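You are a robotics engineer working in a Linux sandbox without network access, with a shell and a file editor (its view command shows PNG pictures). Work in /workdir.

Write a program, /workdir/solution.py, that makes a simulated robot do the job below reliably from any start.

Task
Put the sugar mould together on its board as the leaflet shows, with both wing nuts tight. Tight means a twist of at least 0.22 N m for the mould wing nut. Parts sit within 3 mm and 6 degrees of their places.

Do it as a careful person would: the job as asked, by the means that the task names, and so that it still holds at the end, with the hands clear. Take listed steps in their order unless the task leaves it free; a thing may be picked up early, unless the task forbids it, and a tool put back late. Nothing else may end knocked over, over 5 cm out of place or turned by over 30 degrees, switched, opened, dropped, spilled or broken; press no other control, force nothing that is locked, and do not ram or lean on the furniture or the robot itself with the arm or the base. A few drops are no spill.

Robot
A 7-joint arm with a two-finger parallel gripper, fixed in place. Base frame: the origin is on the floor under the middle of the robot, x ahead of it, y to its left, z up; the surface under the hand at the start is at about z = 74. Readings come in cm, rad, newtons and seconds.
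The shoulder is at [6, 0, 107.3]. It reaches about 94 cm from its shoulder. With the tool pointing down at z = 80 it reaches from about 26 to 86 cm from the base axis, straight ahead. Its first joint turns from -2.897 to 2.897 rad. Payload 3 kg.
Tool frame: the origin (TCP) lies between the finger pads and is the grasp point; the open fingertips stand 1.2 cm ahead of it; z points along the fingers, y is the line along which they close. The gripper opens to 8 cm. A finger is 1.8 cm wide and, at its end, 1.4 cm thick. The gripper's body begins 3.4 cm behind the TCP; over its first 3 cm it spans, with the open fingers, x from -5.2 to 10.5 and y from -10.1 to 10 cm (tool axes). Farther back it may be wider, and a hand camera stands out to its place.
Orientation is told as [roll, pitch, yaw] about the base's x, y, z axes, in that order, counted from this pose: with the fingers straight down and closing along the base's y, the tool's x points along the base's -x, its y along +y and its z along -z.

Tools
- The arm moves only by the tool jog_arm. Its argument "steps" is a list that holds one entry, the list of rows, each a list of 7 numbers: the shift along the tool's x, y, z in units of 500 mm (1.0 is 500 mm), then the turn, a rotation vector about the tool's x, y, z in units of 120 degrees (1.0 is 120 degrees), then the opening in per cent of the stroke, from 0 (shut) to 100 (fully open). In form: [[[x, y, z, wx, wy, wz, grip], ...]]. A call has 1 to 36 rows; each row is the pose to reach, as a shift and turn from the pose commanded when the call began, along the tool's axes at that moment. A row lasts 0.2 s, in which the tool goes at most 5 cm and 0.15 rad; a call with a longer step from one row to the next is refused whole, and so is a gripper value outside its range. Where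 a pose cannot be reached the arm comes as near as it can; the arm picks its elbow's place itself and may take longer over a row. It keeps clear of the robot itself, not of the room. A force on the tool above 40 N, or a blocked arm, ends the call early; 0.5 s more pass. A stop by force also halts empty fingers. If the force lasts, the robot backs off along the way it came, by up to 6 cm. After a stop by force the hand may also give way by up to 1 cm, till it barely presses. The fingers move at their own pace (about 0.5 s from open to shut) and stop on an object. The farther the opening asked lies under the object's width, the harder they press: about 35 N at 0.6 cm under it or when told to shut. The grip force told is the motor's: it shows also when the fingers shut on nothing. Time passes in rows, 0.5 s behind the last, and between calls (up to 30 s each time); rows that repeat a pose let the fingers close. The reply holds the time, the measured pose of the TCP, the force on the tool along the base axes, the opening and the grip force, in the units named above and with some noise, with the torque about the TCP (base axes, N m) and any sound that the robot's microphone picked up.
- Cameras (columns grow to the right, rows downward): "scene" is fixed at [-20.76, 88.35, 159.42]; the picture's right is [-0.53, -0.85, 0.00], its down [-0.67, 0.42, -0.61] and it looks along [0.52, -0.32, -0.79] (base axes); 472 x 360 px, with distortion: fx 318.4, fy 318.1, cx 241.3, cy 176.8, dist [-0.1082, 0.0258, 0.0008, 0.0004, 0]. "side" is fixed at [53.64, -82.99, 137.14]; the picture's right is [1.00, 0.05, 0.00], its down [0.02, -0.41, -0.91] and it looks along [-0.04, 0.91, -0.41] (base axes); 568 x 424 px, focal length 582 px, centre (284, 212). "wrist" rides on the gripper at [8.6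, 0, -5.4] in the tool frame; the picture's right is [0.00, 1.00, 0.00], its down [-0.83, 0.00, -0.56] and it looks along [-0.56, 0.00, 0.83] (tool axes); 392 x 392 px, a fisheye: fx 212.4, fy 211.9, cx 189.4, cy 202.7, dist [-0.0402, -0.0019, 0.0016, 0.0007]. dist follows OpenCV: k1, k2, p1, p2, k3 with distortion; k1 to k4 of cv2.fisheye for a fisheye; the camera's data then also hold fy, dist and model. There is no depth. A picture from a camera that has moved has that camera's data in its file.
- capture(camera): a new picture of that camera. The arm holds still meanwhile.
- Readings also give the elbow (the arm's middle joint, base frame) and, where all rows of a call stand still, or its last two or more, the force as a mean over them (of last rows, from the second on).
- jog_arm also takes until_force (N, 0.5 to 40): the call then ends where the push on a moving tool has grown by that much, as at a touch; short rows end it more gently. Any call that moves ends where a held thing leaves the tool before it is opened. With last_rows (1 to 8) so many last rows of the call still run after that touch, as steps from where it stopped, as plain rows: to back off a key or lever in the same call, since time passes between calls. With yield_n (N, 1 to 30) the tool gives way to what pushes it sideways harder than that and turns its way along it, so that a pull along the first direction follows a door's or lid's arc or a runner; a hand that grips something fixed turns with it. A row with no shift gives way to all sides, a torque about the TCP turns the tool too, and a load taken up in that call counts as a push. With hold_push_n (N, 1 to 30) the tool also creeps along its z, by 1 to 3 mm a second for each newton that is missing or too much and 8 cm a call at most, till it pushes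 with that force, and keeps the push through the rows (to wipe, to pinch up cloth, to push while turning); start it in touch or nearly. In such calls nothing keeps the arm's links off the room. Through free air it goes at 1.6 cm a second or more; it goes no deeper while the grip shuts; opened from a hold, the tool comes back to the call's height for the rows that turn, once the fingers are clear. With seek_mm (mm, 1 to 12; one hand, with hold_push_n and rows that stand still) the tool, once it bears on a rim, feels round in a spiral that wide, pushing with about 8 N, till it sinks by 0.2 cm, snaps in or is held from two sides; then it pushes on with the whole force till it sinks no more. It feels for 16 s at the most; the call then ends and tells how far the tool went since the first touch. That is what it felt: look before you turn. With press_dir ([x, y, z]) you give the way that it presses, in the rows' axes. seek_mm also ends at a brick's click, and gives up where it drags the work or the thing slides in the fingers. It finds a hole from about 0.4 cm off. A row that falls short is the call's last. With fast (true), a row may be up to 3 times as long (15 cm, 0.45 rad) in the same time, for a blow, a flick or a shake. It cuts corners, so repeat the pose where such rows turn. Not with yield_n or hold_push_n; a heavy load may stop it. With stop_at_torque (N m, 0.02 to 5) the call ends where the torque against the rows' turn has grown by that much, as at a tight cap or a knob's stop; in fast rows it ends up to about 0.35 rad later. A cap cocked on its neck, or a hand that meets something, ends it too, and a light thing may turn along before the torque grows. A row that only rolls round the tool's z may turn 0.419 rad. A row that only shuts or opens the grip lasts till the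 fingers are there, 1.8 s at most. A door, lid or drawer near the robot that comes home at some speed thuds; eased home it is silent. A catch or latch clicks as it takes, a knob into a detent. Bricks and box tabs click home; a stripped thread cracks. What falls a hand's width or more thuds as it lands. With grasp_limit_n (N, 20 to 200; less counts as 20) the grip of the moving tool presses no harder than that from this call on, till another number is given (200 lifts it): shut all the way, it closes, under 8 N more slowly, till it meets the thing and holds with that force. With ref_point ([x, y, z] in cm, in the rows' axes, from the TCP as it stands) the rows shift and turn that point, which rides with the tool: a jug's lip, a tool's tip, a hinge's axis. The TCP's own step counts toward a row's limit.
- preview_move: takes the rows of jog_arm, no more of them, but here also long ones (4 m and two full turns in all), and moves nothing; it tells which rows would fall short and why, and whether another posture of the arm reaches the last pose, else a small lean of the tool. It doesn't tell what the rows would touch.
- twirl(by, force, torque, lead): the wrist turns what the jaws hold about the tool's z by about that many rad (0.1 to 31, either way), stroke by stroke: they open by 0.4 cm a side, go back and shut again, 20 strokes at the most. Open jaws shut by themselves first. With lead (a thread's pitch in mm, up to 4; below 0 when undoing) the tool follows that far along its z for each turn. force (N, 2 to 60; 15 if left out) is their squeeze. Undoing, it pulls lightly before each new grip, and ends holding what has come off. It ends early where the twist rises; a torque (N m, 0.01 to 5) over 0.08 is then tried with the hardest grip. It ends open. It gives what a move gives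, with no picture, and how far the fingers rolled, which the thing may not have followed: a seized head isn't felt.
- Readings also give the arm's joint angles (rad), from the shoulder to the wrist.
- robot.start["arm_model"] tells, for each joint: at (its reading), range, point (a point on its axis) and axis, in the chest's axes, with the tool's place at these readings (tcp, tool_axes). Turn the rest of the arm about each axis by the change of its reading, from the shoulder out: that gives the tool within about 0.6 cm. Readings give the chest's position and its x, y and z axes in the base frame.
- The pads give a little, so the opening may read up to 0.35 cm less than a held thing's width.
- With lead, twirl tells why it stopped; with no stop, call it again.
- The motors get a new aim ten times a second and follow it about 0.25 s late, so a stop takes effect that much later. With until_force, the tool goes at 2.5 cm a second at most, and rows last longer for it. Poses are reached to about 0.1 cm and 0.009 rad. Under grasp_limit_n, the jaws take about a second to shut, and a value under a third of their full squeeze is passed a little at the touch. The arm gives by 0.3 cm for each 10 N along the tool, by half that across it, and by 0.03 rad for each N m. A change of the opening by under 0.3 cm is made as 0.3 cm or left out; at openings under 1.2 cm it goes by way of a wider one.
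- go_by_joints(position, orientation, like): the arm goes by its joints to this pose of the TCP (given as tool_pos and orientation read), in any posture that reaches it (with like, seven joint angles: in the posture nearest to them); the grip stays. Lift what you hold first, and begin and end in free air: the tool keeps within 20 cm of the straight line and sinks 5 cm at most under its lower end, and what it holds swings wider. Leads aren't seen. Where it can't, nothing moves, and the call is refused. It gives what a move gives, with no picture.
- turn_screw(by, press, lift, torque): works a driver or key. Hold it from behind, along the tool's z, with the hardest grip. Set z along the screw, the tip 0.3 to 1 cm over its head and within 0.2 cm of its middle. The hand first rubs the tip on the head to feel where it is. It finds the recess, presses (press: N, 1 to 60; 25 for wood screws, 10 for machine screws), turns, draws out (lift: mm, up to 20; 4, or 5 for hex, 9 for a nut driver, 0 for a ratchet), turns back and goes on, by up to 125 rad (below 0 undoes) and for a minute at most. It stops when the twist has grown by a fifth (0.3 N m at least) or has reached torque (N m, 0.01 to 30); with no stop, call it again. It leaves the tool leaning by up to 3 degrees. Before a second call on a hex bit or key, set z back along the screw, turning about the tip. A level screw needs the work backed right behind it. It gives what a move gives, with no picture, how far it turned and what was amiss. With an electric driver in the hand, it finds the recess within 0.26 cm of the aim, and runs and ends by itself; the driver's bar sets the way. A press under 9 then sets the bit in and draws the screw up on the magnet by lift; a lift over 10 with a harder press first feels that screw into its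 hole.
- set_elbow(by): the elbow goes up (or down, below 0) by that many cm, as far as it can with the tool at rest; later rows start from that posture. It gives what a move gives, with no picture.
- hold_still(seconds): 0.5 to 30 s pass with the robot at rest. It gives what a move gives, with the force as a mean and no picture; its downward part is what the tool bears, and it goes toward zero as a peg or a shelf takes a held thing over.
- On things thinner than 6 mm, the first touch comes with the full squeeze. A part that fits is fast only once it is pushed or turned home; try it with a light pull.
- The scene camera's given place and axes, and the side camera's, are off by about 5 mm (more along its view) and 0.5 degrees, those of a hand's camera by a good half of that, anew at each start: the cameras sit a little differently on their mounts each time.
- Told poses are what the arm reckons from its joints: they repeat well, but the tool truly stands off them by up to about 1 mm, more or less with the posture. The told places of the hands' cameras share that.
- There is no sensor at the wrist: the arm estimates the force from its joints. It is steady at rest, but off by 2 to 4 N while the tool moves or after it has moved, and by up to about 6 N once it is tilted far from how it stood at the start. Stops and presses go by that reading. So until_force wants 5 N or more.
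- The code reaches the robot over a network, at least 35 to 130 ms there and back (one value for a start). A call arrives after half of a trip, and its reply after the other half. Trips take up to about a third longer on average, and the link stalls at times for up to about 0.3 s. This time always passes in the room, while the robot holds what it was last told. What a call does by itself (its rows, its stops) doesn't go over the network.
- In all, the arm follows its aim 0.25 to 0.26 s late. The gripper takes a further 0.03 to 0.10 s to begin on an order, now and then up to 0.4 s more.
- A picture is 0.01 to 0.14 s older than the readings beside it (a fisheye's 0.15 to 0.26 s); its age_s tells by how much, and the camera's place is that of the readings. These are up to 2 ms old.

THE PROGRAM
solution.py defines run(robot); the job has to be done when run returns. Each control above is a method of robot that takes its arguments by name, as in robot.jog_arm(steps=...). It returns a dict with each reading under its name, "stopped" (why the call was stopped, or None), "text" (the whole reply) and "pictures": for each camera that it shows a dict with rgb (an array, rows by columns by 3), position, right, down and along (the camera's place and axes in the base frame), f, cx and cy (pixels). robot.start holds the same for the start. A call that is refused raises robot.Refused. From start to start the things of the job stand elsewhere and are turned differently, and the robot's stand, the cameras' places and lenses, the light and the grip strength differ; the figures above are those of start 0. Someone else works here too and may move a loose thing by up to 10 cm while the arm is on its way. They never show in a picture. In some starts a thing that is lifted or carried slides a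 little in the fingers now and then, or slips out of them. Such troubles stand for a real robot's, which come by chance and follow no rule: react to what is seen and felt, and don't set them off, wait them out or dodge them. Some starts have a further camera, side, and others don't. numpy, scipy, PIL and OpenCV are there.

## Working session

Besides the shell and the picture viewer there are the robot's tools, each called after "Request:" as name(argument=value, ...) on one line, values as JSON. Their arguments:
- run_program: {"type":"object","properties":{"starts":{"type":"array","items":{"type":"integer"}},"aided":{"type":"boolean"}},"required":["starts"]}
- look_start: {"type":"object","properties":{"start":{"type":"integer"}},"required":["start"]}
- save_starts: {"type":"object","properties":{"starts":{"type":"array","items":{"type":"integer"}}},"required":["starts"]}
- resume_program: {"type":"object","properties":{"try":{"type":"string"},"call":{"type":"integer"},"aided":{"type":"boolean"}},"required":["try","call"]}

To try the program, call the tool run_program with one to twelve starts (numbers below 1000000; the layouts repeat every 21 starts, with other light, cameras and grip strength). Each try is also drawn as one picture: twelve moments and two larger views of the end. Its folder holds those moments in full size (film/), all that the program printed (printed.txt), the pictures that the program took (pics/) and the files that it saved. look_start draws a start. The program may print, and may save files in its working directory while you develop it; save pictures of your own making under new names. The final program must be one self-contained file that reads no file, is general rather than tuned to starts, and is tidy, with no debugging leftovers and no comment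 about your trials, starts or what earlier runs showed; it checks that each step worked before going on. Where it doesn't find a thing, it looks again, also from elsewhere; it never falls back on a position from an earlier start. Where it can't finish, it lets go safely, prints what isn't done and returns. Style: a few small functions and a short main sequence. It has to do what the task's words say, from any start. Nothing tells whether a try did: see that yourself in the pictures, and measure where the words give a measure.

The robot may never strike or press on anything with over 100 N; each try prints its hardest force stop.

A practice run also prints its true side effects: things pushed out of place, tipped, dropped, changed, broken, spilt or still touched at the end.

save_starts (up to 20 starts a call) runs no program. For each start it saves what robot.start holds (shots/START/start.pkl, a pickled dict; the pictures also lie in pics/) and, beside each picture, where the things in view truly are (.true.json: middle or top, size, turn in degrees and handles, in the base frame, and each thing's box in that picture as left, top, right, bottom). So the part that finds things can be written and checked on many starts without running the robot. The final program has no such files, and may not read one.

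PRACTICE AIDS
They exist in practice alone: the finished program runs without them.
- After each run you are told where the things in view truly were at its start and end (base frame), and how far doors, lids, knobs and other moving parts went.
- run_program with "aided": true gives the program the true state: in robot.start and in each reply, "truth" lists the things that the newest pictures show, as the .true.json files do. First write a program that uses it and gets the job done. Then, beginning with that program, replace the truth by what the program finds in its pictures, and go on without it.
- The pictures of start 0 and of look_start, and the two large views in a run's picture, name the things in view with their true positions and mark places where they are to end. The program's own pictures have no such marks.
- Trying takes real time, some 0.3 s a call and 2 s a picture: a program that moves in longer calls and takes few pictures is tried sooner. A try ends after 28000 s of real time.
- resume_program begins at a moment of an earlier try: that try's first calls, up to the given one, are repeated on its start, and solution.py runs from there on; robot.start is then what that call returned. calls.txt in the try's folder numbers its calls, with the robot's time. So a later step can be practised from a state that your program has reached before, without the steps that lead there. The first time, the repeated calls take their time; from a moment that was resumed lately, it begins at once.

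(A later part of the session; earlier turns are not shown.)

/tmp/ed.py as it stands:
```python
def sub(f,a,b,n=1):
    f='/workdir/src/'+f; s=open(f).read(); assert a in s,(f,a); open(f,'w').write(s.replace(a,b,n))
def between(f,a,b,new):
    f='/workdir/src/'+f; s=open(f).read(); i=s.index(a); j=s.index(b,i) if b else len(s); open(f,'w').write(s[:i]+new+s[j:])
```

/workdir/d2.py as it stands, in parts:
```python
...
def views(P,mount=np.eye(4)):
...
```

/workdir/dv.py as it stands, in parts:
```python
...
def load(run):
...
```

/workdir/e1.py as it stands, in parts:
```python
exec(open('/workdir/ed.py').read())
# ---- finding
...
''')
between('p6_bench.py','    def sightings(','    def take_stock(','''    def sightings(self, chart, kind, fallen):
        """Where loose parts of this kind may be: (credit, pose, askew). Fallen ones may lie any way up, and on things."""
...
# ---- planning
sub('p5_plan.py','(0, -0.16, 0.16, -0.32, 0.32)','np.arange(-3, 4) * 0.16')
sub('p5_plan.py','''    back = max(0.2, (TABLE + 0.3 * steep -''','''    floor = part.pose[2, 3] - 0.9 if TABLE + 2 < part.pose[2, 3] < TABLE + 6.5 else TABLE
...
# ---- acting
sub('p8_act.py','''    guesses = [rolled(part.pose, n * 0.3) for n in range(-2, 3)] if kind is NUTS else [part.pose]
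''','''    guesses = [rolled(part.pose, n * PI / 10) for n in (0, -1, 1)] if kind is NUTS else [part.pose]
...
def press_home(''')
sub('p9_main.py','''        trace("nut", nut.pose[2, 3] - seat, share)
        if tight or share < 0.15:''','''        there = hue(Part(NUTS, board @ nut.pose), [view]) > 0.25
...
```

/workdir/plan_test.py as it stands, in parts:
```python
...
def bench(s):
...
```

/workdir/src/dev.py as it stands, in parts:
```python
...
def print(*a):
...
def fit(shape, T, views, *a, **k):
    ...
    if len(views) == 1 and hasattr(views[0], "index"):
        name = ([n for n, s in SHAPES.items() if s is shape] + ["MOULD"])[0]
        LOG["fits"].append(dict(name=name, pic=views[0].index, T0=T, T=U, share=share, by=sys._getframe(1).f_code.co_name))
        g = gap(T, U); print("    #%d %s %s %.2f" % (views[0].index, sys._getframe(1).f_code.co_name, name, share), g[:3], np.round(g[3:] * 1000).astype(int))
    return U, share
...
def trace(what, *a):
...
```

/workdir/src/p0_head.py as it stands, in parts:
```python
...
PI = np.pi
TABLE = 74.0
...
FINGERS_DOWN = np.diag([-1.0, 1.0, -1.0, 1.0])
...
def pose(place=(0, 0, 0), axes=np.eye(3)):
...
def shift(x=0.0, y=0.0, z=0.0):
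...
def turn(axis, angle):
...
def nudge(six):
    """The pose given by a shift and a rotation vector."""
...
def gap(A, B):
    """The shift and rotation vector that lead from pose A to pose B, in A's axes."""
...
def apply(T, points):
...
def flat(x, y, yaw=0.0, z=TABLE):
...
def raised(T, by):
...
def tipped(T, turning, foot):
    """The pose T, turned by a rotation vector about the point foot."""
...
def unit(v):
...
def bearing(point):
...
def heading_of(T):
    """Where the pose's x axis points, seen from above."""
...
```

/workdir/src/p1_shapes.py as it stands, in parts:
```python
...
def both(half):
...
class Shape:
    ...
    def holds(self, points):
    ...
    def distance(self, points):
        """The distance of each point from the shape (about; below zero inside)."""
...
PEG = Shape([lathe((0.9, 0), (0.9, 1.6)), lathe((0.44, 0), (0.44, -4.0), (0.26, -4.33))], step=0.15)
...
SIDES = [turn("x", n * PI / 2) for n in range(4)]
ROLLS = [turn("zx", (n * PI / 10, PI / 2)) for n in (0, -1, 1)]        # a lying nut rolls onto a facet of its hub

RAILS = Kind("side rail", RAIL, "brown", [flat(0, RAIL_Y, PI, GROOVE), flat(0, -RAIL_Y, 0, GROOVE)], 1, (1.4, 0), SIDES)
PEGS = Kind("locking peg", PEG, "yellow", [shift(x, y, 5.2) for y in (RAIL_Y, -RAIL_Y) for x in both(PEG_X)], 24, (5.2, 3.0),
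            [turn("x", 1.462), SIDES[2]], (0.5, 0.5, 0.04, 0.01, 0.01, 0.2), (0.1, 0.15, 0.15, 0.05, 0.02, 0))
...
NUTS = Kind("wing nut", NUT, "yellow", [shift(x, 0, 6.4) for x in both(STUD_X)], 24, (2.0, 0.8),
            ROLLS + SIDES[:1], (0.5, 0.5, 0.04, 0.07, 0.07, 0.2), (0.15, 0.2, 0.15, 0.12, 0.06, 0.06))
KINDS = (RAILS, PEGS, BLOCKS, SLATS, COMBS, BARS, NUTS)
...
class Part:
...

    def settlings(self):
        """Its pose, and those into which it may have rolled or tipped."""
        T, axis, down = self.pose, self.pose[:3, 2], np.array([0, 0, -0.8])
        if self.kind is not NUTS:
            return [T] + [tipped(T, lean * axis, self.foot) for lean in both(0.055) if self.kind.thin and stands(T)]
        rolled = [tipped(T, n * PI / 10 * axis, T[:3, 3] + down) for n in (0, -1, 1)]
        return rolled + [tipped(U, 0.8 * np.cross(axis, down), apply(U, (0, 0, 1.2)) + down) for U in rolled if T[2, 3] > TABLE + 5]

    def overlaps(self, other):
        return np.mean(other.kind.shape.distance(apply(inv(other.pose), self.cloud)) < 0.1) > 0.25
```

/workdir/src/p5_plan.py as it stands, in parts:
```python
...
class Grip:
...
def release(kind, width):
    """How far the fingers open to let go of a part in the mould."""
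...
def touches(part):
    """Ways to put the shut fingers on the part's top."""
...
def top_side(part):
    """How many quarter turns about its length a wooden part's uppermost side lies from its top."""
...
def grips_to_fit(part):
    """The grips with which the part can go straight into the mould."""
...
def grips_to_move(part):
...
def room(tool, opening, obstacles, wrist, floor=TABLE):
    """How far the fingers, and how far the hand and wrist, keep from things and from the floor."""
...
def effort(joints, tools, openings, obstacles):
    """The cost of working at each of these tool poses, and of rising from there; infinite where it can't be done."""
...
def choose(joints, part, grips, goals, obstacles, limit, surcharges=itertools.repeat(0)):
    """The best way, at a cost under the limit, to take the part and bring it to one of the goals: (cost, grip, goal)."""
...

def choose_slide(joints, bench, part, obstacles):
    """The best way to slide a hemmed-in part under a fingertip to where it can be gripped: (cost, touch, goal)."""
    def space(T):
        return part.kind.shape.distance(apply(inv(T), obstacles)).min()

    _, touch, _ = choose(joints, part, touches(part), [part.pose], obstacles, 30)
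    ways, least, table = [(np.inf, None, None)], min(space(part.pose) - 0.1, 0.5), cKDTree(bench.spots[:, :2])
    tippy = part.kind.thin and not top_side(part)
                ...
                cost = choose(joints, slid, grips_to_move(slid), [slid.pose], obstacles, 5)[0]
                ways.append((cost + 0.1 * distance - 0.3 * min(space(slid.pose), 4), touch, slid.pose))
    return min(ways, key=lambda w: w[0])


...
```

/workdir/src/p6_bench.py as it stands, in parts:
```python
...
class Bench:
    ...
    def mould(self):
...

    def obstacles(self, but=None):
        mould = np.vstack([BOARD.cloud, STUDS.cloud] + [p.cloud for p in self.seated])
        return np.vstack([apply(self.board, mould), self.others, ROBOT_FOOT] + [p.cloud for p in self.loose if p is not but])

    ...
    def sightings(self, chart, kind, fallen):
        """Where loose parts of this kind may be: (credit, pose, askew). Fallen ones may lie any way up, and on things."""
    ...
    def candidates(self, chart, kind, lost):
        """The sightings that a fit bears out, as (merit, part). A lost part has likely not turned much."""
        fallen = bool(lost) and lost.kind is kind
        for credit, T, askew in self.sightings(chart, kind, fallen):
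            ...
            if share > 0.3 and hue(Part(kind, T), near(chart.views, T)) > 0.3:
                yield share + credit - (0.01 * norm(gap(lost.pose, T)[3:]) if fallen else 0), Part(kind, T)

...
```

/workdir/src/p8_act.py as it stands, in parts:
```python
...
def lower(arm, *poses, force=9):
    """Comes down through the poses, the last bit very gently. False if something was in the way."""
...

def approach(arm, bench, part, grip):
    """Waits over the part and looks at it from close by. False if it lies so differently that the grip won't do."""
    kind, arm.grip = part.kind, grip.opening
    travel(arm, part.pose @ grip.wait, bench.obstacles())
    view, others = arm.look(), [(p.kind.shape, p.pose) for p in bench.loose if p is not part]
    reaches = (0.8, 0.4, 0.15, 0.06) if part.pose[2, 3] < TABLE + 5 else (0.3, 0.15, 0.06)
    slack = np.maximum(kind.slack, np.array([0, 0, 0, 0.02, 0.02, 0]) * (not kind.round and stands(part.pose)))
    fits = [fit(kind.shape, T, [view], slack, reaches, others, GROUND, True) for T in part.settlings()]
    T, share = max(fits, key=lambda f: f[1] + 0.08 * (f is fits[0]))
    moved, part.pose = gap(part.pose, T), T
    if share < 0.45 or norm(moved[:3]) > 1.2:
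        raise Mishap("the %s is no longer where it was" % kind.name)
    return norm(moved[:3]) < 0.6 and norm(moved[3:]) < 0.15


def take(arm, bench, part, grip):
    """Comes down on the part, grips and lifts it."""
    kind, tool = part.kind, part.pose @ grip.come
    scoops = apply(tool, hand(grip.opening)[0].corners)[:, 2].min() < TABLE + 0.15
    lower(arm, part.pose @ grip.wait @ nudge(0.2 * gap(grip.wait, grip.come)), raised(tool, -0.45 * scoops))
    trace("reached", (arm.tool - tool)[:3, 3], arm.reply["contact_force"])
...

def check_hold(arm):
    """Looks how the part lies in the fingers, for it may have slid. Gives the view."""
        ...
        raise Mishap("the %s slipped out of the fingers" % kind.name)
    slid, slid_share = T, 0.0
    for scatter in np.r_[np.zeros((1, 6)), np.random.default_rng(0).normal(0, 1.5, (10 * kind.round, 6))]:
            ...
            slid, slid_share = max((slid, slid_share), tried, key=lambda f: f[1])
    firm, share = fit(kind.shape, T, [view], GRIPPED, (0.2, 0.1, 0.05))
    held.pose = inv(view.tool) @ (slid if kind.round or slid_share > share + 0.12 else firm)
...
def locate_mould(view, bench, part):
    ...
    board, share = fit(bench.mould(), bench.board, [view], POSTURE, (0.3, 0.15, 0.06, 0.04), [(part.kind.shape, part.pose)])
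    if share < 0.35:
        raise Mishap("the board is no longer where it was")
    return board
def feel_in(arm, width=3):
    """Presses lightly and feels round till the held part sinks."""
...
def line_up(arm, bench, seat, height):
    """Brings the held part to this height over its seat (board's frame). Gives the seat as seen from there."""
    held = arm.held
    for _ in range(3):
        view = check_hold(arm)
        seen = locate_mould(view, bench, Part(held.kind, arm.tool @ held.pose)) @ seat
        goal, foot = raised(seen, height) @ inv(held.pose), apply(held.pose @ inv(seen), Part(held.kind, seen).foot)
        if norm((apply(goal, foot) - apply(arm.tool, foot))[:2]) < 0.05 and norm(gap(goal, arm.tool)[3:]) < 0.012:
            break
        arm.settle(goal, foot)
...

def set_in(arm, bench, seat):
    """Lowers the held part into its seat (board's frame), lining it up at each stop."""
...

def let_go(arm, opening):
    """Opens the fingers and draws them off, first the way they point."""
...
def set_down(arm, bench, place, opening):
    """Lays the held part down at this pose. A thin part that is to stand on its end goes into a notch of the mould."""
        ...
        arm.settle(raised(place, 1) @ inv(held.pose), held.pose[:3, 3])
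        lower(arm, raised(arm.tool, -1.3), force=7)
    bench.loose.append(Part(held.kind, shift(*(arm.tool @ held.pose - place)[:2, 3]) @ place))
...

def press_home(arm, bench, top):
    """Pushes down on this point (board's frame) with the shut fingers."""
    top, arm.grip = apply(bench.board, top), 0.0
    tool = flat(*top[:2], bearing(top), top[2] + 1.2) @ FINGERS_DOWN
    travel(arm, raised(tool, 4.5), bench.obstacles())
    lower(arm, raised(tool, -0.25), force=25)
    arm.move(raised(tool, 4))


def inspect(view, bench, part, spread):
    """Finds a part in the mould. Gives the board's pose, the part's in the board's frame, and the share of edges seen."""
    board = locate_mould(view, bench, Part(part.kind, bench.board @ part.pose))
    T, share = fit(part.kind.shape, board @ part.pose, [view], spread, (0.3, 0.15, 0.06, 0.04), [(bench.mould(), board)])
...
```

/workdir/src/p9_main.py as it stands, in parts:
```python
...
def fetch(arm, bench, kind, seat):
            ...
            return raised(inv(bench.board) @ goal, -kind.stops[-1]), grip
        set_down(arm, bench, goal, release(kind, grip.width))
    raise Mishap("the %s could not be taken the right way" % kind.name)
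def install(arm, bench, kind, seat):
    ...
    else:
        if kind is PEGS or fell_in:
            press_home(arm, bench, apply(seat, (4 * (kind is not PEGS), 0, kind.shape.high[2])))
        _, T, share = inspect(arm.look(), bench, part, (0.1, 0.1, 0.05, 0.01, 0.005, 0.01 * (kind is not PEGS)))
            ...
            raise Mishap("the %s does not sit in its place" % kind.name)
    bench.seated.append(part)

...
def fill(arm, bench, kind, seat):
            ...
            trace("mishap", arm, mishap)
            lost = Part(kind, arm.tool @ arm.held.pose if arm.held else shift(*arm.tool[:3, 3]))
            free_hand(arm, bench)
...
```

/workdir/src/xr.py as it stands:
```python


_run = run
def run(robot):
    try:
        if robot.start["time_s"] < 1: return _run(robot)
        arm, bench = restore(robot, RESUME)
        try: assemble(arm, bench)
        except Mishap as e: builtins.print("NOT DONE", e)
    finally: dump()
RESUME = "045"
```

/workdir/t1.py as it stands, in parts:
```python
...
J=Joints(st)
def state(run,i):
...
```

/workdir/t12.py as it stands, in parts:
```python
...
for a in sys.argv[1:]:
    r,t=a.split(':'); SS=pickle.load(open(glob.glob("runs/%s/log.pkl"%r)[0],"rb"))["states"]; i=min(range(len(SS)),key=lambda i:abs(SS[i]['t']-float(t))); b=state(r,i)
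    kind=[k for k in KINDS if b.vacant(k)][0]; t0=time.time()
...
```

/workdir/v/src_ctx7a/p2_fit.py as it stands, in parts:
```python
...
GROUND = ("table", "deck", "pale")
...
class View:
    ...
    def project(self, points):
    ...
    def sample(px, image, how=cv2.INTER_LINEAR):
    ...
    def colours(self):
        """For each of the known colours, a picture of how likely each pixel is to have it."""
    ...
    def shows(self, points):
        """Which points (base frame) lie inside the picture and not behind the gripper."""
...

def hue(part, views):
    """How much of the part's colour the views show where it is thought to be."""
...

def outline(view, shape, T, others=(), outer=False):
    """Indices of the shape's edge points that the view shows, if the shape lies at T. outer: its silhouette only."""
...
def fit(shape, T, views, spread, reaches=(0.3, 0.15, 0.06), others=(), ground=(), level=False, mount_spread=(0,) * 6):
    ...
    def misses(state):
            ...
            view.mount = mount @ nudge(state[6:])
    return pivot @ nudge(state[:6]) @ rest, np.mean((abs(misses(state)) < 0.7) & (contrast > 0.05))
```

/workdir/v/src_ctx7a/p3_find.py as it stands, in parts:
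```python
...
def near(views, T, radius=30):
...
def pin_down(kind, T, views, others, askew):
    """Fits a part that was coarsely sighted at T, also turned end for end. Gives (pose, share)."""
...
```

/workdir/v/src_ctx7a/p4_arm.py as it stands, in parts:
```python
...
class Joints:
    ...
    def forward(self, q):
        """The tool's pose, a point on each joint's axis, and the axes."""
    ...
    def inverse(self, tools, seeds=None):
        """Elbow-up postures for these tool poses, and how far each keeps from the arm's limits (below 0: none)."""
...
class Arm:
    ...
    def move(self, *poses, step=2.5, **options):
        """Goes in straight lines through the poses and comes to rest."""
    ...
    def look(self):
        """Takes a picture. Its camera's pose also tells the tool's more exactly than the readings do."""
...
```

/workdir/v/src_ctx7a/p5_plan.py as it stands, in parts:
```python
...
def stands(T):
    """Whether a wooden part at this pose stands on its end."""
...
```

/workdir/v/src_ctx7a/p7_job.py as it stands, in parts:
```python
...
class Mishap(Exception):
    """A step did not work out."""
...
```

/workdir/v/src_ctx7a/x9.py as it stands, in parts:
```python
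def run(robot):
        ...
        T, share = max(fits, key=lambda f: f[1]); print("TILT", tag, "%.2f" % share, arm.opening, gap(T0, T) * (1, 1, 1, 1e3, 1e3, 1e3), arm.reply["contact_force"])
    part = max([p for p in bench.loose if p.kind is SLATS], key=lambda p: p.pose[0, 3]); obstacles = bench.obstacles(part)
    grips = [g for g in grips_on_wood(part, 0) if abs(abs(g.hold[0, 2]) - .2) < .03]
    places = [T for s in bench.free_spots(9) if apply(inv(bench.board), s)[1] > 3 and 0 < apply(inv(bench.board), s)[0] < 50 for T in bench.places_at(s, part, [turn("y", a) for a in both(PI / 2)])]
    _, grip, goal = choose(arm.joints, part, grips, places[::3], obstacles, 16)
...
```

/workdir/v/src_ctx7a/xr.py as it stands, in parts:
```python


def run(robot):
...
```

View /workdir/v/a.jpg

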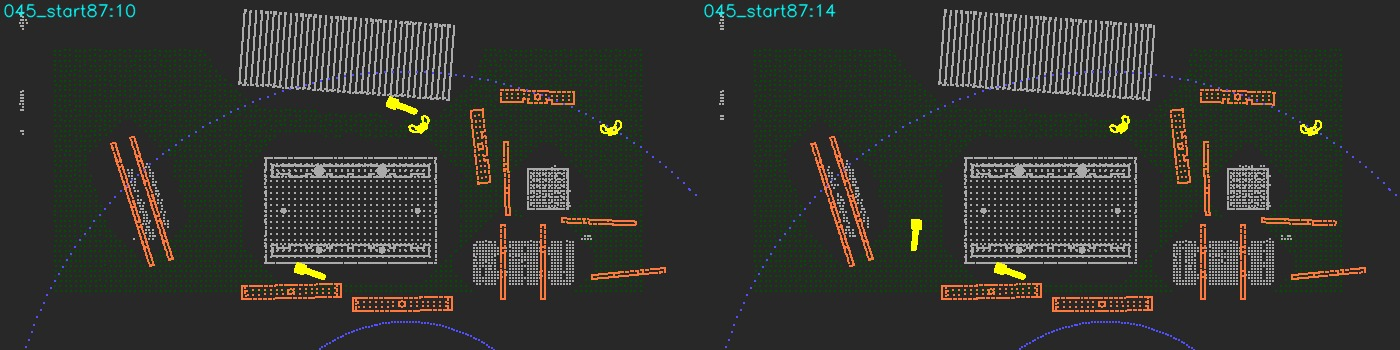

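```bash
cd /workdir; python --version; cat > /tmp/e.py <<'EOF'
exec(open('/workdir/ed.py').read())
# nut rests, settlings
sub('p1_shapes.py','''ROLLS = [turn("zx", (n * PI / 10, PI / 2)) for n in (0, -1, 1)]        # a lying nut rolls onto a facet of its hub
''','''ROLLS = [turn("zx", (n * PI / 10, PI / 2)) for n in (0, -1, 1)]        # a lying nut rolls onto a facet of its hub
NOD = 0.55                                                             # or tips by this much onto its wings
''')
sub('p1_shapes.py','ROLLS + SIDES[:1],','ROLLS + [turn("x", PI / 2 + NOD), SIDES[0]],')
between('p1_shapes.py','    def settlings(self):','    def overlaps','''    def settlings(self):
        """Its pose, and those into which it may have rolled or tipped."""
        T, axis, down = self.pose, self.pose[:3, 2], np.array([0, 0, -0.8])
        if self.kind is not NUTS:
            return [T] + [tipped(T, lean * axis, self.foot) for lean in both(0.055) if self.kind.thin and stands(T)]
        rolled = [tipped(T, n * PI / 10 * axis, T[:3, 3] + down) for n in (0, -1, 1)]
        nod = NOD * unit(np.cross(axis, down)) * np.sign(axis[2] + NOD / 2)
        return rolled + [tipped(U, nod, apply(U, (0, 0, 1.2)) + down) for U in rolled]

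''')
between('p2_fit.py','def hue(','def outline','''def hue(part, views, others=()):
    """How much of the part's colour the views show where it is thought to be, and not inside one of the others."""
    core = apply(part.pose, part.kind.shape.core)
    for other, U in others:
        core = core[~other.holds(apply(inv(U), core))]
    odds = [v.sample(v.project(core[None]), v.colours[part.kind.colour])[0][v.shows(core)] for v in views if len(core)]
    return sum(o.sum() for o in odds) / max(sum(map(len, odds)), 1)


''')
between('p2_fit.py','''    return pivot @ nudge(state[:6]) @ rest, np.mean(''','','''    return pivot @ nudge(state[:6]) @ rest, np.mean((abs(misses(state)) < 0.7) & (contrast > 0.05))


def search(shape, guesses, enough, *options):
    """Fits from one guess after the other till a share is enough. A later fit has to be clearly better to count."""
    T, share = fit(shape, guesses[0], *options)
    for guess in guesses[1:]:
        if share < enough:
            T, share = max((T, share), fit(shape, guess, *options), key=lambda f: f[1] + 0.05 * (f[0] is T))
    return T, share
''')
between('p6_bench.py','''        fallen = bool(lost) and lost.kind is kind''','''                yield share + credit''','''        fallen, mould = bool(lost) and lost.kind is kind, [(self.mould(), self.board)]
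        for credit, T, askew in self.sightings(chart, kind, fallen):
            T, share = pin_down(kind, T, chart.views, mould * fallen, askew)
            if share > 0.3 and hue(Part(kind, T), near(chart.views, T), mould * fallen) > 0.3:
''')
sub('p6_bench.py','''    def obstacles(self, but=None):''','''    def obstacles(self, *but):''')
sub('p6_bench.py','for p in self.loose if p is not but])','for p in self.loose if p not in but])')
between('p5_plan.py','def choose_slide(','    def space(T):','''def direct_move(joints, bench, parts, goals, limit):
    """The best way to bring one of the parts straight to one of the goals: (part, grip, goal) or None."""
    ways = [(*choose(joints, part, grips_to_fit(part), goals, bench.obstacles(part), limit), part) for part in parts]
    _, grip, goal, part = min(ways, key=lambda w: w[0])
    return grip and (part, grip, goal)


def relay_move(joints, bench, parts, goals, limit):
    """A way to lay one of the parts down anew, such that it can then go straight to one of the goals."""
    for part in parts:
        obstacles = bench.obstacles(part)
        for places in bench.places(part):
            laid = [Part(part.kind, T) for T in places]
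            onward = [choose(joints, p, grips_to_fit(p), goals, obstacles, 5) for p in laid]
            surcharges = [cost - 1.5 if grip else np.inf for cost, grip, _ in onward]
            _, grip, goal = choose(joints, part, grips_to_move(part), places, obstacles, limit, surcharges)
            if grip:
                return part, grip, goal


def clearing_move(joints, bench, parts):
    """A way to take away a neighbour that keeps the fingers from one of the parts."""
    for part, other in itertools.product(parts, bench.loose):
        if other is not part and cKDTree(other.cloud).query(part.cloud)[0].min() < 6:
            if choose(joints, part, grips_to_move(part), [part.pose], bench.obstacles(part, other), 8)[1]:
                for places in bench.places(other):
                    _, grip, goal = choose(joints, other, grips_to_move(other), places, bench.obstacles(other), 16)
                    if grip:
                        return other, grip, goal


def slide_move(joints, bench, part):
    """The best way to slide a hemmed-in part under a fingertip to where it can be gripped."""
''')
sub('p5_plan.py','''    _, touch, _ = choose(joints, part, touches(part), [part.pose], obstacles, 30)
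    ways, least, table = [(np.inf, None, None)], min''','''    obstacles = bench.obstacles(part)
    _, touch, _ = choose(joints, part, touches(part), [part.pose], obstacles, 30)
    ways, least, table = [(np.inf, None)], min''')
between('p5_plan.py','''                ways.append((cost + 0.1 * distance''','','''                ways.append((cost + 0.1 * distance - 0.3 * min(space(slid.pose), 4), (part, touch, slid.pose)))
    return min(ways, key=lambda w: w[0])[1]


def plan(joints, bench, kind, seat):
    """The next move toward filling the seat: (part, grip, goal, whether the goal is the seat)."""
    goals = [bench.board @ raised(seat, kind.stops[-1]) @ turn("z", 2 * PI * i / kind.turns) for i in range(kind.turns)]
    parts = [part for part in bench.loose if part.kind is kind]
    if not parts:
        raise Mishap("no %s was found" % kind.name)
    for limit in (6, 16):
        if move := direct_move(joints, bench, parts, goals, limit):
            return *move, True
        if move := relay_move(joints, bench, parts, goals, limit):
            return *move, False
    if move := clearing_move(joints, bench, parts):
        return *move, False
    for part in parts:
        if move := slide_move(joints, bench, part):
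            return *move, False
    raise Mishap("no way was found to take the %s" % kind.name)
''')
between('p8_act.py','def approach(','def take(','''def approach(arm, bench, part, grip):
    """Waits over the part and looks at it from close by. False if it lies so differently that the grip won't do."""
    kind, was, arm.grip = part.kind, part.pose, grip.opening
    travel(arm, was @ grip.wait, bench.obstacles())
    view, others = arm.look(), [(p.kind.shape, p.pose) for p in bench.loose if p is not part]
    guesses, slack = part.settlings(), np.array(kind.slack)
    if not kind.round and stands(was):
        slack[3:5] = 0.02
    elif not kind.round:
        guesses += [was @ shift(x) for along in np.arange(1.5, 10, 1.5) for x in both(along)]
    reaches = (0.8, 0.4, 0.15, 0.06) if was[2, 3] < TABLE + 5 else (0.3, 0.15, 0.06)
    part.pose, share = search(kind.shape, guesses, 0.65, [view], slack, reaches, others, GROUND, True)
    moved, coloured = gap(was, part.pose), hue(part, [view])
    trace("hue", coloured, share)
    if norm(moved[:3]) > 1.3 or share < (0.3 if kind.round and coloured > 0.4 else 0.45):
        raise Mishap("the %s is no longer where it was" % kind.name)
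    return norm(moved[:3]) < 0.6 and norm(moved[3:]) < 0.15


''')
between('p8_act.py','''    slid, slid_share = T, 0.0''','''    firm, share =''','''    scatter = np.random.default_rng(0).normal(0, 1.5, (10 if kind.round else 4, 6))
    guesses = [T] + [T @ nudge(six * kind.slide) for six in scatter]
    slid, slid_share = search(kind.shape, guesses, 0.55, [view], kind.slide, (0.5, 0.3, 0.3, 0.15, 0.06, 0.04))
''')
sub('p8_act.py','    if share < 0.35:\n        raise Mishap("the board','    if share < 0.25:\n        raise Mishap("the board')
sub('p8_act.py','''    held = arm.held
    for _ in range(3):
        view = check_hold(arm)''','''    held = arm.held
    for _ in range(4):
        view = check_hold(arm)''')
sub('p8_act.py','''        if norm((apply(goal, foot) - apply(arm.tool, foot))[:2]) < 0.05 and norm(gap(goal, arm.tool)[3:]) < 0.012:
''','''        miss = apply(goal, foot) - apply(arm.tool, foot)
        if norm(miss[:2]) < 0.05 and abs(miss[2]) < 0.5 and norm(gap(goal, arm.tool)[3:]) < 0.012:
''')
between('p8_act.py','def set_in(','def let_go(','''def sink(arm, bench, seat, stop, next_stop):
    """Lines the held part up at one stop and lowers it to the next. If it gets stuck it is lifted out again: False."""
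    held, kind = arm.held, arm.held.kind
    seen = line_up(arm, bench, seat, stop)

    def above():
        return (arm.tool @ held.pose - seen)[2, 3] - next_stop

    lower(arm, raised(arm.tool, -above() - 0.15 * (next_stop == kind.stops[-1])))
    trace("down", above(), gap(raised(seen, next_stop), arm.tool @ held.pose))
    for enough in {PEGS: (), NUTS: (0.06, 0.25, 0.25)}.get(kind, (0.25,) * 3):
        if above() > enough:
            feel_in(arm)
            check_hold(arm)
            trace("felt", above(), gap(raised(seen, next_stop), arm.tool @ held.pose))
    if above() > 0.3:
        arm.move(raised(arm.tool, kind.stops[0] - next_stop - above()), step=0.5)
        return False
    return True


def set_in(arm, bench, seat):
    """Lowers the held part into its seat (board's frame).

    A peg that misses its hole is tried again to either side, in the direction that the camera judges worst.
    """
    held, stops = arm.held, arm.held.kind.stops
    travel(arm, bench.board @ raised(seat, stops[0] + 2) @ inv(held.pose), bench.obstacles())
    across = unit(np.cross((inv(bench.board) @ arm.tool)[:3, 1], (0, 0, 1)))
    for aside in (0, 0.35, -0.35) if held.kind is PEGS else [0]:
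        if all(sink(arm, bench, shift(*aside * across) @ seat, *pair) for pair in zip(stops, stops[1:])):
            return
    raise Mishap("the %s would not go in" % held.kind.name)


''')
sub('p8_act.py','raised(arm.tool, -1.3), force=7','raised(arm.tool, -1.12), force=7')
between('p8_act.py','def press_home(','def inspect(','''def press_home(arm, bench, top):
    """Pushes down on this point (board's frame) with the shut fingers. Gives how far above it they were stopped."""
    top, arm.grip = apply(bench.board, top), 0.0
    tool = flat(*top[:2], bearing(top), top[2] + 1.2) @ FINGERS_DOWN
    travel(arm, raised(tool, 4.5), bench.obstacles())
    lower(arm, raised(tool, -0.25), force=25)
    proud = arm.tool[2, 3] - tool[2, 3]
    arm.move(raised(tool, 4))
    return proud


''')
open('/workdir/src/p8_act.py','a').write('''

def sits(arm, bench, part, press):
    """Whether the part (board's frame) sits in its seat, after it has been pressed home if that is asked."""
    kind = part.kind
    proud = press_home(arm, bench, apply(part.pose, (4 * (kind is not PEGS), 0, kind.shape.high[2]))) if press else 0
    view = arm.look()
    board, T, share = inspect(view, bench, part, (0.1, 0.1, 0.05, 0.01, 0.005, 0.01 * (kind is not PEGS)))
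    coloured = hue(Part(kind, board @ T), [view], [(bench.mould(), board)])
    trace("seat", gap(part.pose, T), proud, coloured, share)
    return proud < 0.25 and norm(gap(part.pose, T)[:3]) < 0.3 and (coloured > 0.4 if kind is PEGS else share > 0.5)
''')
between('p9_main.py','''    else:
        if kind is PEGS or fell_in:''','    bench.seated.append(part)','''    elif not sits(arm, bench, part, kind is PEGS or fell_in):
        raise Mishap("the %s does not sit in its place" % kind.name)
''')
sub('p9_main.py','set_down(arm, bench, goal, release(kind, grip.width))','set_down(arm, bench, goal, release(part.kind, grip.width))')
sub('p9_main.py','''            lost = Part(kind, arm.tool @ arm.held.pose if arm.held else shift(*arm.tool[:3, 3]))''',
'''            lost = Part(arm.held.kind, arm.tool @ arm.held.pose) if arm.held else Part(kind, shift(*arm.tool[:3, 3]))''')
sub('dev.py','by=sys._getframe(1).f_code.co_name))','by=by))')
sub('dev.py','(views[0].index, sys._getframe(1).f_code.co_name, name, share)','(views[0].index, by, name, share)')
sub('dev.py','''        name = ([n for''','''        by = sys._getframe(1).f_code.co_name; by = sys._getframe(2).f_code.co_name if by == "search" else by
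        name = ([n for''')
EOF
python /tmp/e.py; sed -n '/^def slide_move/,/^def plan/p' src/p5_plan.py; sed -i 's/b=state(r,i)$/b=state(r,i)/' t12.py; cat > t21.py <<'EOF'
exec(open('t1.py').read())
b=state('045_start87',14); b.loose=[p for p in b.loose if not (p.kind is PEGS and apply(inv(b.board),p.pose[:3,3])[0]<-20)]
t=time.time(); p,g,goal,d=plan(J,b,PEGS,PEGS.seats[-1]); print(p.kind.name,g.cost,g.width,apply(inv(b.board),goal[:3,3]),d,time.time()-t)
p.pose=goal; t=time.time(); p,g,goal,d=plan(J,b,PEGS,PEGS.seats[-1]); print(p.kind.name,g.cost,g.width,apply(inv(b.board),goal[:3,3]),d,time.time()-t)
# hue of pegs at inspect
for run in ('045_start87','045_start90'):
    L=pickle.load(open(f'runs/{run}/log.pkl','rb')); P=load(run); out=[]
    for f in L['fits']:
        if f['name']=='PEG' and f['by'] in('inspect','approach'):
            i=f['pic']; v=views([P[i]],P[i]['mount'])[0]; b=state(run,3); out.append('%d %s %.2f/%.2f'%(i,f['by'][0],hue(Part(PEGS,f['T']),[v],[(b.mould(),b.board)]),f['share']))
    print(out)
EOF
python t21.py
```

```text
Python 3.13.15
def slide_move(joints, bench, part):
    """The best way to slide a hemmed-in part under a fingertip to where it can be gripped."""
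    def space(T):
        return part.kind.shape.distance(apply(inv(T), obstacles)).min()

    obstacles = bench.obstacles(part)
    _, touch, _ = choose(joints, part, touches(part), [part.pose], obstacles, 30)
    ways, least, table = [(np.inf, None)], min(space(part.pose) - 0.1, 0.5), cKDTree(bench.spots[:, :2])
    tippy = part.kind.thin and not top_side(part)
    for angle in heading_of(part.pose) + np.arange(0, 12, 6 if tippy else 1) * PI / 6 if touch else []:
        for distance in np.arange(1, 16):
            slid = Part(part.kind, shift(distance * np.cos(angle), distance * np.sin(angle)) @ part.pose)
            if space(slid.pose) < least or np.isinf(effort(joints, (slid.pose @ touch.hold)[None], [0], obstacles)[0]):
                break
            if distance % 3 == 0 and table.query(slid.pose[:2, 3])[0] < 8:
                cost = choose(joints, slid, grips_to_move(slid), [slid.pose], obstacles, 5)[0]
                ways.append((cost + 0.1 * distance - 0.3 * min(space(slid.pose), 4), (part, touch, slid.pose)))
    return min(ways, key=lambda w: w[0])[1]


def plan(joints, bench, kind, seat):Traceback (most recent call last):
  File "/workdir/t21.py", line 3, in <module>
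    t=time.time(); p,g,goal,d=plan(J,b,PEGS,PEGS.seats[-1]); print(p.kind.name,g.cost,g.width,apply(inv(b.board),goal[:3,3]),d,time.time()-t)
                              ~~~~^^^^^^^^^^^^^^^^^^^^^^^^^
  File "/workdir/src/p5_plan.py", line 234, in plan
    raise Mishap("no way was found to take the %s" % kind.name)
Mishap: no way was found to take the locking peg
```

```bash
cd /workdir; cat > t22.py <<'EOF'
exec(open('t1.py').read())
b=state('045_start87',14); b.loose=[p for p in b.loose if not (p.kind is PEGS and apply(inv(b.board),p.pose[:3,3])[0]<-20)]
part=[p for p in b.loose if p.kind is PEGS][0]
for other in b.loose:
    d=cKDTree(other.cloud).query(part.cloud)[0].min()
    if d<8 and other is not part:
        ob=b.obstacles(part,other); print(other.kind.name,d,choose(J,part,grips_to_move(part),[part.pose],ob,30)[0])
        R=[]
        for g in grips_to_move(part):
            if g.cost<4:
                T=part.pose@g.come; q,m=J.inverse([T]); w=J.forward(q)[1][0,5]; f,bd=room(T,g.opening,ob,w); R.append((min(5*f,bd),f,bd,g.cost,g.width,g.opening,m[0]))
        R.sort(reverse=True); print(np.array(R[:8]))
EOF
python t22.py
```

```text
clamp bar 1.1517398807341603 30
[[-0.462 -0.083 -0.462  1.931  0.9    1.6    0.499]
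 [-0.462 -0.083 -0.462  1.931  0.9    1.6   -1.   ]
 [-0.474  0.029 -0.474  1.571  0.9    1.6    0.34 ]
 [-0.474  0.029 -0.474  1.571  0.9    1.6    0.472]
 [-0.621 -0.06  -0.621  2.291  0.9    1.6    0.593]
 [-0.714 -0.06  -0.714  2.291  0.9    1.6   -1.   ]
 [-0.719  0.029 -0.719  1.931  0.9    1.6    0.562]
 [-0.719  0.029 -0.719  1.931  0.9    1.6    0.562]]
clamp bar 6.964932829683492 30
[[-1.244 -0.249  0.024  1.791  6.     6.7    0.608]
 [-1.244 -0.249  0.024  1.791  6.     6.7   -1.   ]
 [-1.244 -0.249 -0.361  1.431  6.     6.7    0.389]
 [-1.244 -0.249 -0.361  1.431  6.     6.7    0.547]
 [-1.271 -0.254 -0.668  1.291  1.8    2.5    0.084]
 [-1.271 -0.254 -0.668  1.291  1.8    2.5    0.68 ]
 [-1.271 -0.254 -0.991  1.651  1.8    2.5   -1.   ]
 [-1.413 -0.283 -0.449  0.931  1.8    2.5    0.583]]
```

```bash
cd /workdir; cat > /tmp/e.py <<'EOF'
exec(open('/workdir/ed.py').read())
between('p5_plan.py','def clearing_move(','def slide_move(','''def clearing_move(joints, bench, part):
    """A way to take away the nearest neighbour of a hemmed-in part."""
    gaps = {other: cKDTree(other.cloud).query(part.cloud)[0].min() for other in bench.loose if other is not part}
    for other in sorted(gaps, key=gaps.get):
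        for places in bench.places(other) if gaps[other] < 4 else []:
            _, grip, goal = choose(joints, other, grips_to_move(other), places, bench.obstacles(other), 16)
            if grip:
                return other, grip, goal


''')
between('p5_plan.py','''    if move := clearing_move(''','''    raise Mishap("no way''','''    for free, part in itertools.product((clearing_move, slide_move), parts):
        if move := free(joints, bench, part):
            return *move, False
''')
EOF
python /tmp/e.py; python t21.py; grep -n "call" runs/045_start87/log.txt | sed -n '18,24p' | cut -c1-150
```

```text
clamp bar 0.26666666666666666 2.6 [-27.    -5.     0.02] False 89.41568088531494
224:locking peg cost 1.2 t 1141.0 SLIDE w 0 0 [-0.49  2.2   1.26] [-0.29 -0.95 -0.11] call 709
231:locking peg cost 0.0 t 1241.2 SLIDE w 0 0 [-0.01  2.    1.24] [ 0.   -0.99 -0.11] call 769
237:locking peg cost 1.8 t 1340.6 RELAY w 6.0 6.7 [-0.39  0.69 -1.32] [-0.35 -0.93 -0.1 ] call 829
245:locking peg cost 0.5 t 1401.1 direct w 1.8 3.3 [-0.    0.7   0.72] [ 0.   -0.84 -0.55] call 847
259:MISHAP no way was found to take the locking peg 1446.5 [24.93 43.71 85.64] 0.0 call 873
261:MISHAP no way was found to take the locking peg 1536.7 [ 5.21 70.24 97.6 ] 8.0 call 928
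264:MISHAP no way was found to take the locking peg 1621.0 [-2.85 71.55 97.57] 8.0 call 983Traceback (most recent call last):
  File "/workdir/t21.py", line 4, in <module>
    p.pose=goal; t=time.time(); p,g,goal,d=plan(J,b,PEGS,PEGS.seats[-1]); print(p.kind.name,g.cost,g.width,apply(inv(b.board),goal[:3,3]),d,time.time()-t)
                                           ~~~~^^^^^^^^^^^^^^^^^^^^^^^^^
  File "/workdir/src/p5_plan.py", line 231, in plan
    raise Mishap("no way was found to take the %s" % kind.name)
Mishap: no way was found to take the locking peg
```

```bash
cd /workdir; cat > t22.py <<'EOF'
exec(open('t1.py').read())
b=state('045_start87',14); b.loose=[p for p in b.loose if not (p.kind is PEGS and apply(inv(b.board),p.pose[:3,3])[0]<-20)]
part=[p for p in b.loose if p.kind is PEGS][0]
b.loose=[o for o in b.loose if o is part or cKDTree(o.cloud).query(part.cloud)[0].min()>4]
ob=b.obstacles(part); R=[]
for g in touches(part):
    T=part.pose@g.come; q,m=J.inverse([T]); w=J.forward(q)[1][0,5]; f,bd=room(T,g.opening,ob,w); R.append((min(5*f,bd),f,bd,g.cost,m[0],*(inv(b.board)@T)[:3,3]))
R.sort(reverse=True); print(np.array(R[:6])); print(PEG.distance(apply(inv(part.pose),ob)).min())
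print(choose(J, part, touches(part), [part.pose], ob, 30)[0])
EOF
python t22.py
```

```text
[[  0.599   0.352   0.599   1.2     0.682 -10.309 -12.044   3.218]
 [  0.276   0.055   1.875   2.2    -1.    -10.176 -11.477   3.292]
 [  0.187   0.037   0.602   1.2     0.379  -9.845 -11.956   3.217]
 [  0.021   0.004   0.272   1.2     0.628 -10.511 -11.906   3.218]
 [ -0.109  -0.022   0.5     0.      0.538 -10.153 -11.599   3.017]
 [ -0.109  -0.022   1.195   0.      0.538 -10.153 -11.599   3.017]]
0.24446471006182835
30
```

```bash
cd /workdir; cat > /tmp/e.py <<'EOF'
exec(open('/workdir/ed.py').read())
between('p5_plan.py','def slide_move(','def plan(','''def slide_move(joints, bench, part):
    """The best way to slide a hemmed-in part under a fingertip to where it can be gripped."""
    obstacles, table = bench.obstacles(part), cKDTree(bench.spots[:, :2])

    def space(T):
        return part.kind.shape.distance(apply(inv(T), obstacles)).min()

    def toil(touch, T):
        return touch.cost + effort(joints, (T @ touch.hold)[None], [0], obstacles)[0]

    touch = min(touches(part), key=lambda touch: toil(touch, part.pose))
    ways, least = [(np.inf, None)], min(space(part.pose) - 0.1, 0.5)
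    tippy = part.kind.thin and not top_side(part)
    for angle in heading_of(part.pose) + np.arange(0, 12, 6 if tippy else 1) * PI / 6:
        for distance in range(16):
            slid = Part(part.kind, shift(distance * np.cos(angle), distance * np.sin(angle)) @ part.pose)
            if space(slid.pose) < least or np.isinf(toil(touch, slid.pose)):
                break
            if distance in (3, 6, 9, 12, 15) and table.query(slid.pose[:2, 3])[0] < 8:
                cost = choose(joints, slid, grips_to_move(slid), [slid.pose], obstacles, 5)[0]
                ways.append((cost + 0.1 * distance - 0.3 * min(space(slid.pose), 4), (part, touch, slid.pose)))
    return min(ways, key=lambda w: w[0])[1]


''')
EOF
python /tmp/e.py; python t21.py; sh mk.sh src/dev.py src/xr.py
```

```text
clamp bar 0.26666666666666666 2.6 [-27.    -5.     0.02] False 83.94901061058044
locking peg 1.2 0 [-10.29  -14.749   0.911] False 89.06286764144897
['43 a 1.00/0.81', '48 i 0.00/0.71', '49 a 1.00/0.77', '54 i 1.00/0.41', '69 a 1.00/0.90', '72 a 1.00/0.71', '78 i 1.00/0.64', '79 a 1.00/0.81', '95 a 1.00/0.80', '98 a 1.00/0.77', '99 a 1.00/0.71', '105 i 0.00/0.36', '148 a 1.00/0.65', '162 a 1.00/0.75', '176 a 1.00/0.70', '190 a 1.00/0.78', '193 a 0.92/0.74', '197 i 1.00/0.71']
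['29 a 1.00/0.75', '34 i 0.00/0.73', '35 a 1.00/0.75', '58 a 1.00/0.76', '64 i 1.00/0.70', '65 a 0.98/0.76', '70 i 1.00/0.64', '71 a 1.00/0.78', '76 i 1.00/0.73']
```

Request:
resume_program(try="045_start88", call=734)

```text
start 88: the program ran to its end; ended at 2014 s after 426 calls; force stops 0; side effects: none; picture: runs/046_start88/film.png
truly, at the start (base frame, cm): side rail middle [15.4, 66.8, 75.6], turned 45.0 degrees; end block middle [52.4, 38.3, 75.4], turned -42.0 degrees; long comb middle [3.4, 77.8, 75.8], turned 52.0 degrees; red clamp bar middle [11.6, 43.3, 75.0], turned 41.0 degrees; side rail middle [12.2, 70.4, 75.6], turned 42.0 degrees; end block middle [80.0, 23.2, 75.4], turned -32.0 degrees; long comb middle [-5.6, 81.5, 75.4], turned -153.0 degrees; red clamp bar middle [28.7, 27.3, 75.0], turned 47.0 degrees; cross slat middle [42.8, 20.8, 75.8], turned -50.0 degrees; cross slat middle [59.5, 31.1, 75.4], turned -40.0 degrees; cross slat middle [47.9, 14.6, 75.8], turned -50.0 degrees; cross slat middle [50.4, 11.6, 75.8], turned -50.0 degrees; cross slat middle [62.1, 2.9, 75.4], turned 87.0 degrees; yellow locking peg middle [51.1, 30.0, 74.7], turned -63.0 degrees; yellow locking peg middle [48.4, 57.4, 74.7], turned 137.0 degrees; yellow locking peg middle [40.9, 26.9, 74.7], turned -128.0 degrees
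truly, at the end (base frame, cm): side rail middle [25.9, 42.9, 77.6], turned -45.0 degrees; end block middle [41.0, 39.0, 77.8], turned 135.0 degrees; long comb middle [29.8, 46.8, 77.8], turned -45.0 degrees; red clamp bar middle [22.0, 58.1, 79.4], turned -46.0 degrees; side rail middle [37.1, 54.1, 77.6], turned 135.0 degrees; end block middle [22.0, 58.0, 77.8], turned -45.0 degrees; long comb middle [33.2, 50.1, 77.8], turned -45.0 degrees; red clamp bar middle [40.9, 39.1, 79.4], turned 133.0 degrees; cross slat middle [37.4, 42.5, 77.8], turned -45.0 degrees; cross slat middle [25.5, 54.4, 77.8], turned 135.0 degrees; cross slat middle [34.4, 45.5, 77.8], turned -45.0 degrees; cross slat middle [31.5, 48.5, 77.8], turned 135.0 degrees; cross slat middle [28.5, 51.4, 77.8], turned -45.0 degrees; yellow locking peg middle [32.6, 58.6, 77.9], turned 134.0 degrees; yellow locking peg middle [30.4, 38.4, 77.9], turned -121.0 degrees; yellow locking peg middle [41.6, 49.6, 77.9], turned 75.0 degrees
NOT DONE no way was found to take the wing nut
```

Request:
resume_program(try="045_start87", call=847)

```text
start 87: the program ran to its end; ended at 2284 s after 497 calls; force stops 1, the hardest at 40 N; side effects: none; picture: runs/047_start87/film.png
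truly, at the start (base frame, cm): side rail middle [22.3, 63.7, 75.6], turned -137.0 degrees; end block middle [62.4, 35.6, 75.4], turned -39.0 degrees; long comb middle [5.0, 76.6, 75.8], turned 63.0 degrees; red clamp bar middle [15.1, 41.8, 75.0], turned 46.0 degrees; side rail middle [16.0, 69.7, 75.6], turned 47.0 degrees; end block middle [77.5, 34.5, 75.4], turned -137.0 degrees; long comb middle [8.6, 74.8, 75.8], turned 63.0 degrees; red clamp bar middle [29.0, 24.4, 75.0], turned 46.0 degrees; cross slat middle [65.5, -3.4, 75.4], turned -129.0 degrees; cross slat middle [49.3, 16.1, 75.8], turned -45.0 degrees; cross slat middle [61.6, 27.4, 75.4], turned -43.0 degrees; cross slat middle [54.9, 10.4, 75.8], turned -45.0 degrees; cross slat middle [68.5, 8.2, 75.4], turned -137.0 degrees; yellow locking peg middle [72.5, 14.0, 74.7], turned 134.0 degrees; yellow locking peg middle [70.3, 28.4, 74.7], turned -155.0 degrees; yellow locking peg middle [50.0, 26.3, 74.7], turned -88.0 degrees
truly, at the end (base frame, cm): side rail middle [29.4, 39.3, 77.6], turned -45.0 degrees; end block middle [62.4, 35.6, 75.4], turned -39.0 degrees; long comb middle [5.0, 76.6, 75.8], turned 63.0 degrees; red clamp bar middle [12.4, 60.5, 75.0], turned -6.0 degrees; side rail middle [40.5, 50.5, 77.6], turned 135.0 degrees; end block middle [77.5, 34.5, 75.4], turned -137.0 degrees; long comb middle [8.6, 74.8, 75.8], turned 63.0 degrees; red clamp bar middle [29.0, 24.4, 75.0], turned 46.0 degrees; cross slat middle [65.5, -3.4, 75.4], turned -129.0 degrees; cross slat middle [49.3, 16.1, 75.8], turned -45.0 degrees; cross slat middle [61.6, 27.4, 75.4], turned -43.0 degrees; cross slat middle [54.9, 10.4, 75.8], turned -45.0 degrees; cross slat middle [68.5, 8.2, 75.4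], turned -137.0 degrees; yellow locking peg middle [36.1, 55.0, 77.9], turned -9.0 degrees; yellow locking peg middle [45.0, 46.1, 77.9], turned -75.0 degrees; yellow locking peg middle [24.9, 43.8, 77.9], turned -74.0 degrees
NOT DONE the locking peg is no longer where it was
```

```bash
cd /workdir; head -14 runs/046_start88/log.txt | cut -c1-150; echo; grep -v "locate_mould\|pin_down" runs/047_start87/log.txt | head -60 | cut -c1-150
```

```text
wing nut cost 1.1 t 1276.8 direct w 4.1 5.6 [-0.03  0.91  1.55] [-0.07 -0.96 -0.29] call 0
    #0 approach NUT 0.36 [-0.05  0.03  0.03] [32 32 20]
    #0 approach NUT 0.28 [-0.32 -0.09  0.05] [-45 166 -19]
    #0 approach NUT 0.31 [ 0.01  0.01 -0.1 ] [ 23  27 -33]
    #0 approach NUT 0.68 [-0.18 -0.28 -0.38] [ -9  89 -33]
    hue 0.95 0.68
wing nut cost 0.8 t 1290.4 RELAY w 4.0 5.4 [0.   0.62 1.21] [-0.   -0.82  0.58] call 7
    #1 approach NUT 0.73 [ 0.06 -0.03  0.  ] [-36 -23  18]
    hue 1.00 0.73
    !! t=1330.2 stopped in row 20: the force on the tool changed by as much as was ask [] [-2.3, -0.6, 0.3] 5.55
    reached [-0.03  0.03  0.11] [-2.3, -0.6, 0.3]
    #2 take NUT 0.68 [-0.04  0.   -0.04] [-29  -1  -1]
    #3 check_hold NUT 0.73 [0.   0.05 0.02] [-39  21 -12]
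    #3 check_hold NUT 0.62 [0.03 0.   0.  ] [0 0 0]

locking peg cost 0.5 t 1401.1 direct w 1.8 3.3 [-0.    0.7   0.72] [ 0.   -0.84 -0.55] call 0
    #0 approach PEG 0.77 [-0.1   0.04 -0.18] [-5  9  1]
    hue 0.89 0.77
    reached [ 0.01 -0.01 -0.05] [2.8, -0.2, -0.5]
    #1 take PEG 0.71 [-0.03 -0.01  0.01] [ 1 -2  0]
    #2 check_hold PEG 0.65 [ 0.02  0.   -0.08] [3 1 0]
    #2 check_hold PEG 0.60 [ 0.02  0.01 -0.  ] [0 0 0]
    #3 check_hold PEG 0.71 [-0.01 -0.   -0.06] [ 2 -1  0]
    #3 check_hold PEG 0.70 [-0.01  0.   -0.  ] [0 0 0]
    #4 check_hold PEG 0.76 [-0.   -0.   -0.02] [-1  0  0]
    #4 check_hold PEG 0.76 [-0.  0. -0.] [0 0 0]
    #5 check_hold PEG 0.74 [ 0.   -0.   -0.04] [1 0 0]
    #5 check_hold PEG 0.73 [ 0. -0. -0.] [0 0 0]
    down -0.13 [ 0.07 -0.01 -0.13 -4.76  1.52 -1.79]
    #6 inspect PEG 0.67 [ 0.   -0.08 -0.  ] [0 0 0]
    seat [ 0.   -0.08 -0.    0.44  0.04  0.  ] 0.11 1.00 0.67
locking peg cost 0.3 t 1462.0 RELAY w 2.6 4.1 [0.  0.  2.1] [ 0.  0. -1.] call 42
    #7 approach BAR 1.00 [0.03 0.01 0.02] [ 0  1 -2]
    hue 1.00 1.00
    reached [0.01 0.01 0.02] [2.9, -0.8, -0.1]
    #8 take BAR 1.00 [0.01 0.03 0.  ] [-1 -1 -3]
    #9 check_hold BAR 0.99 [ 0.  0. -0.] [ 1 -1  0]
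    #9 check_hold BAR 0.99 [-0.  0. -0.] [0 0 0]
locking peg cost 1.2 t 1521.6 SLIDE w 0 0 [0.45 2.2  1.16] [ 0.3  -0.95 -0.1 ] call 62
    #10 approach PEG 0.26 [ 0.47 -0.01  0.14] [ 0 -4  0]
    hue 0.19 0.26
MISHAP the locking peg is no longer where it was 1559.1 [19.23 43.63 82.76] 0.0 call 67
    stock locking peg [ -7.94 -12.41   0.79] up [-0.    0.99  0.11]
locking peg cost 1.2 t 1621.7 SLIDE w 0 0 [0.45 2.2  1.22] [ 0.3  -0.95 -0.11] call 123
    #25 approach PEG 0.26 [ 0.29  0.01 -0.07] [ 0 -2  0]
    hue 0.23 0.26
MISHAP the locking peg is no longer where it was 1660.7 [19.2  43.54 82.75] 0.0 call 128
    stock locking peg [ -7.95 -12.41   0.8 ] up [-0.    0.99  0.11]
locking peg cost 1.2 t 1723.2 SLIDE w 0 0 [0.46 2.2  1.26] [ 0.3  -0.95 -0.11] call 184
    #40 approach PEG 0.23 [ 0.32 -0.    0.04] [  0 -10  -1]
    hue 0.23 0.23
MISHAP the locking peg is no longer where it was 1762.0 [19.19 43.68 82.8 ] 0.0 call 189
    stock locking peg [ -7.97 -12.41   0.83] up [-0.    0.99  0.11]
locking peg cost 1.2 t 1827.4 SLIDE w 0 0 [0.46 2.2  1.25] [ 0.3  -0.95 -0.11] call 245
    #55 approach PEG 0.18 [ 0.26  0.01 -0.08] [  0 -54  -6]
    hue 0.23 0.18
MISHAP the locking peg is no longer where it was 1866.3 [19.21 43.63 82.86] 0.0 call 250
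    stock locking peg [ -7.94 -12.41   0.79] up [-0.    0.99  0.11]
locking peg cost 1.2 t 1931.5 SLIDE w 0 0 [0.45 2.2  1.22] [ 0.3  -0.95 -0.11] call 306
    #70 approach PEG 0.27 [ 0.29 -0.01  0.11] [  0 -44  -5]
    hue 0.20 0.27
MISHAP the locking peg is no longer where it was 1970.3 [19.16 43.63 82.84] 0.0 call 311
    stock locking peg [ -7.95 -12.42   0.8 ] up [-0.    0.99  0.11]
locking peg cost 1.2 t 2037.6 SLIDE w 0 0 [0.46 2.2  1.26] [ 0.3  -0.95 -0.11] call 367
    #85 approach PEG 0.18 [ 0.29 -0.    0.04] [  0 -16  -2]
    hue 0.23 0.18
MISHAP the locking peg is no longer where it was 2076.3 [19.12 43.52 82.77] 0.0 call 372
    stock locking peg [ -7.98 -12.4    0.8 ] up [-0.    0.99  0.11]
locking peg cost 1.2 t 2137.5 SLIDE w 0 0 [0.45 2.2  1.19] [ 0.3  -0.95 -0.11] call 428
    #100 approach PEG 0.23 [ 0.24 -0.01  0.13] [  0 -23  -3]
    hue 0.22 0.23
MISHAP the locking peg is no longer where it was 2176.4 [19.24 43.57 82.86] 0.0 call 433
    stock locking peg [ -7.96 -12.41   0.8 ] up [-0.    0.99  0.11]
locking peg cost 1.2 t 2240.6 SLIDE w 0 0 [0.45 2.2  1.22] [ 0.3  -0.95 -0.11] call 489
    #115 approach PEG 0.26 [ 0.29  0.01 -0.05] [  0 -32  -4]
```

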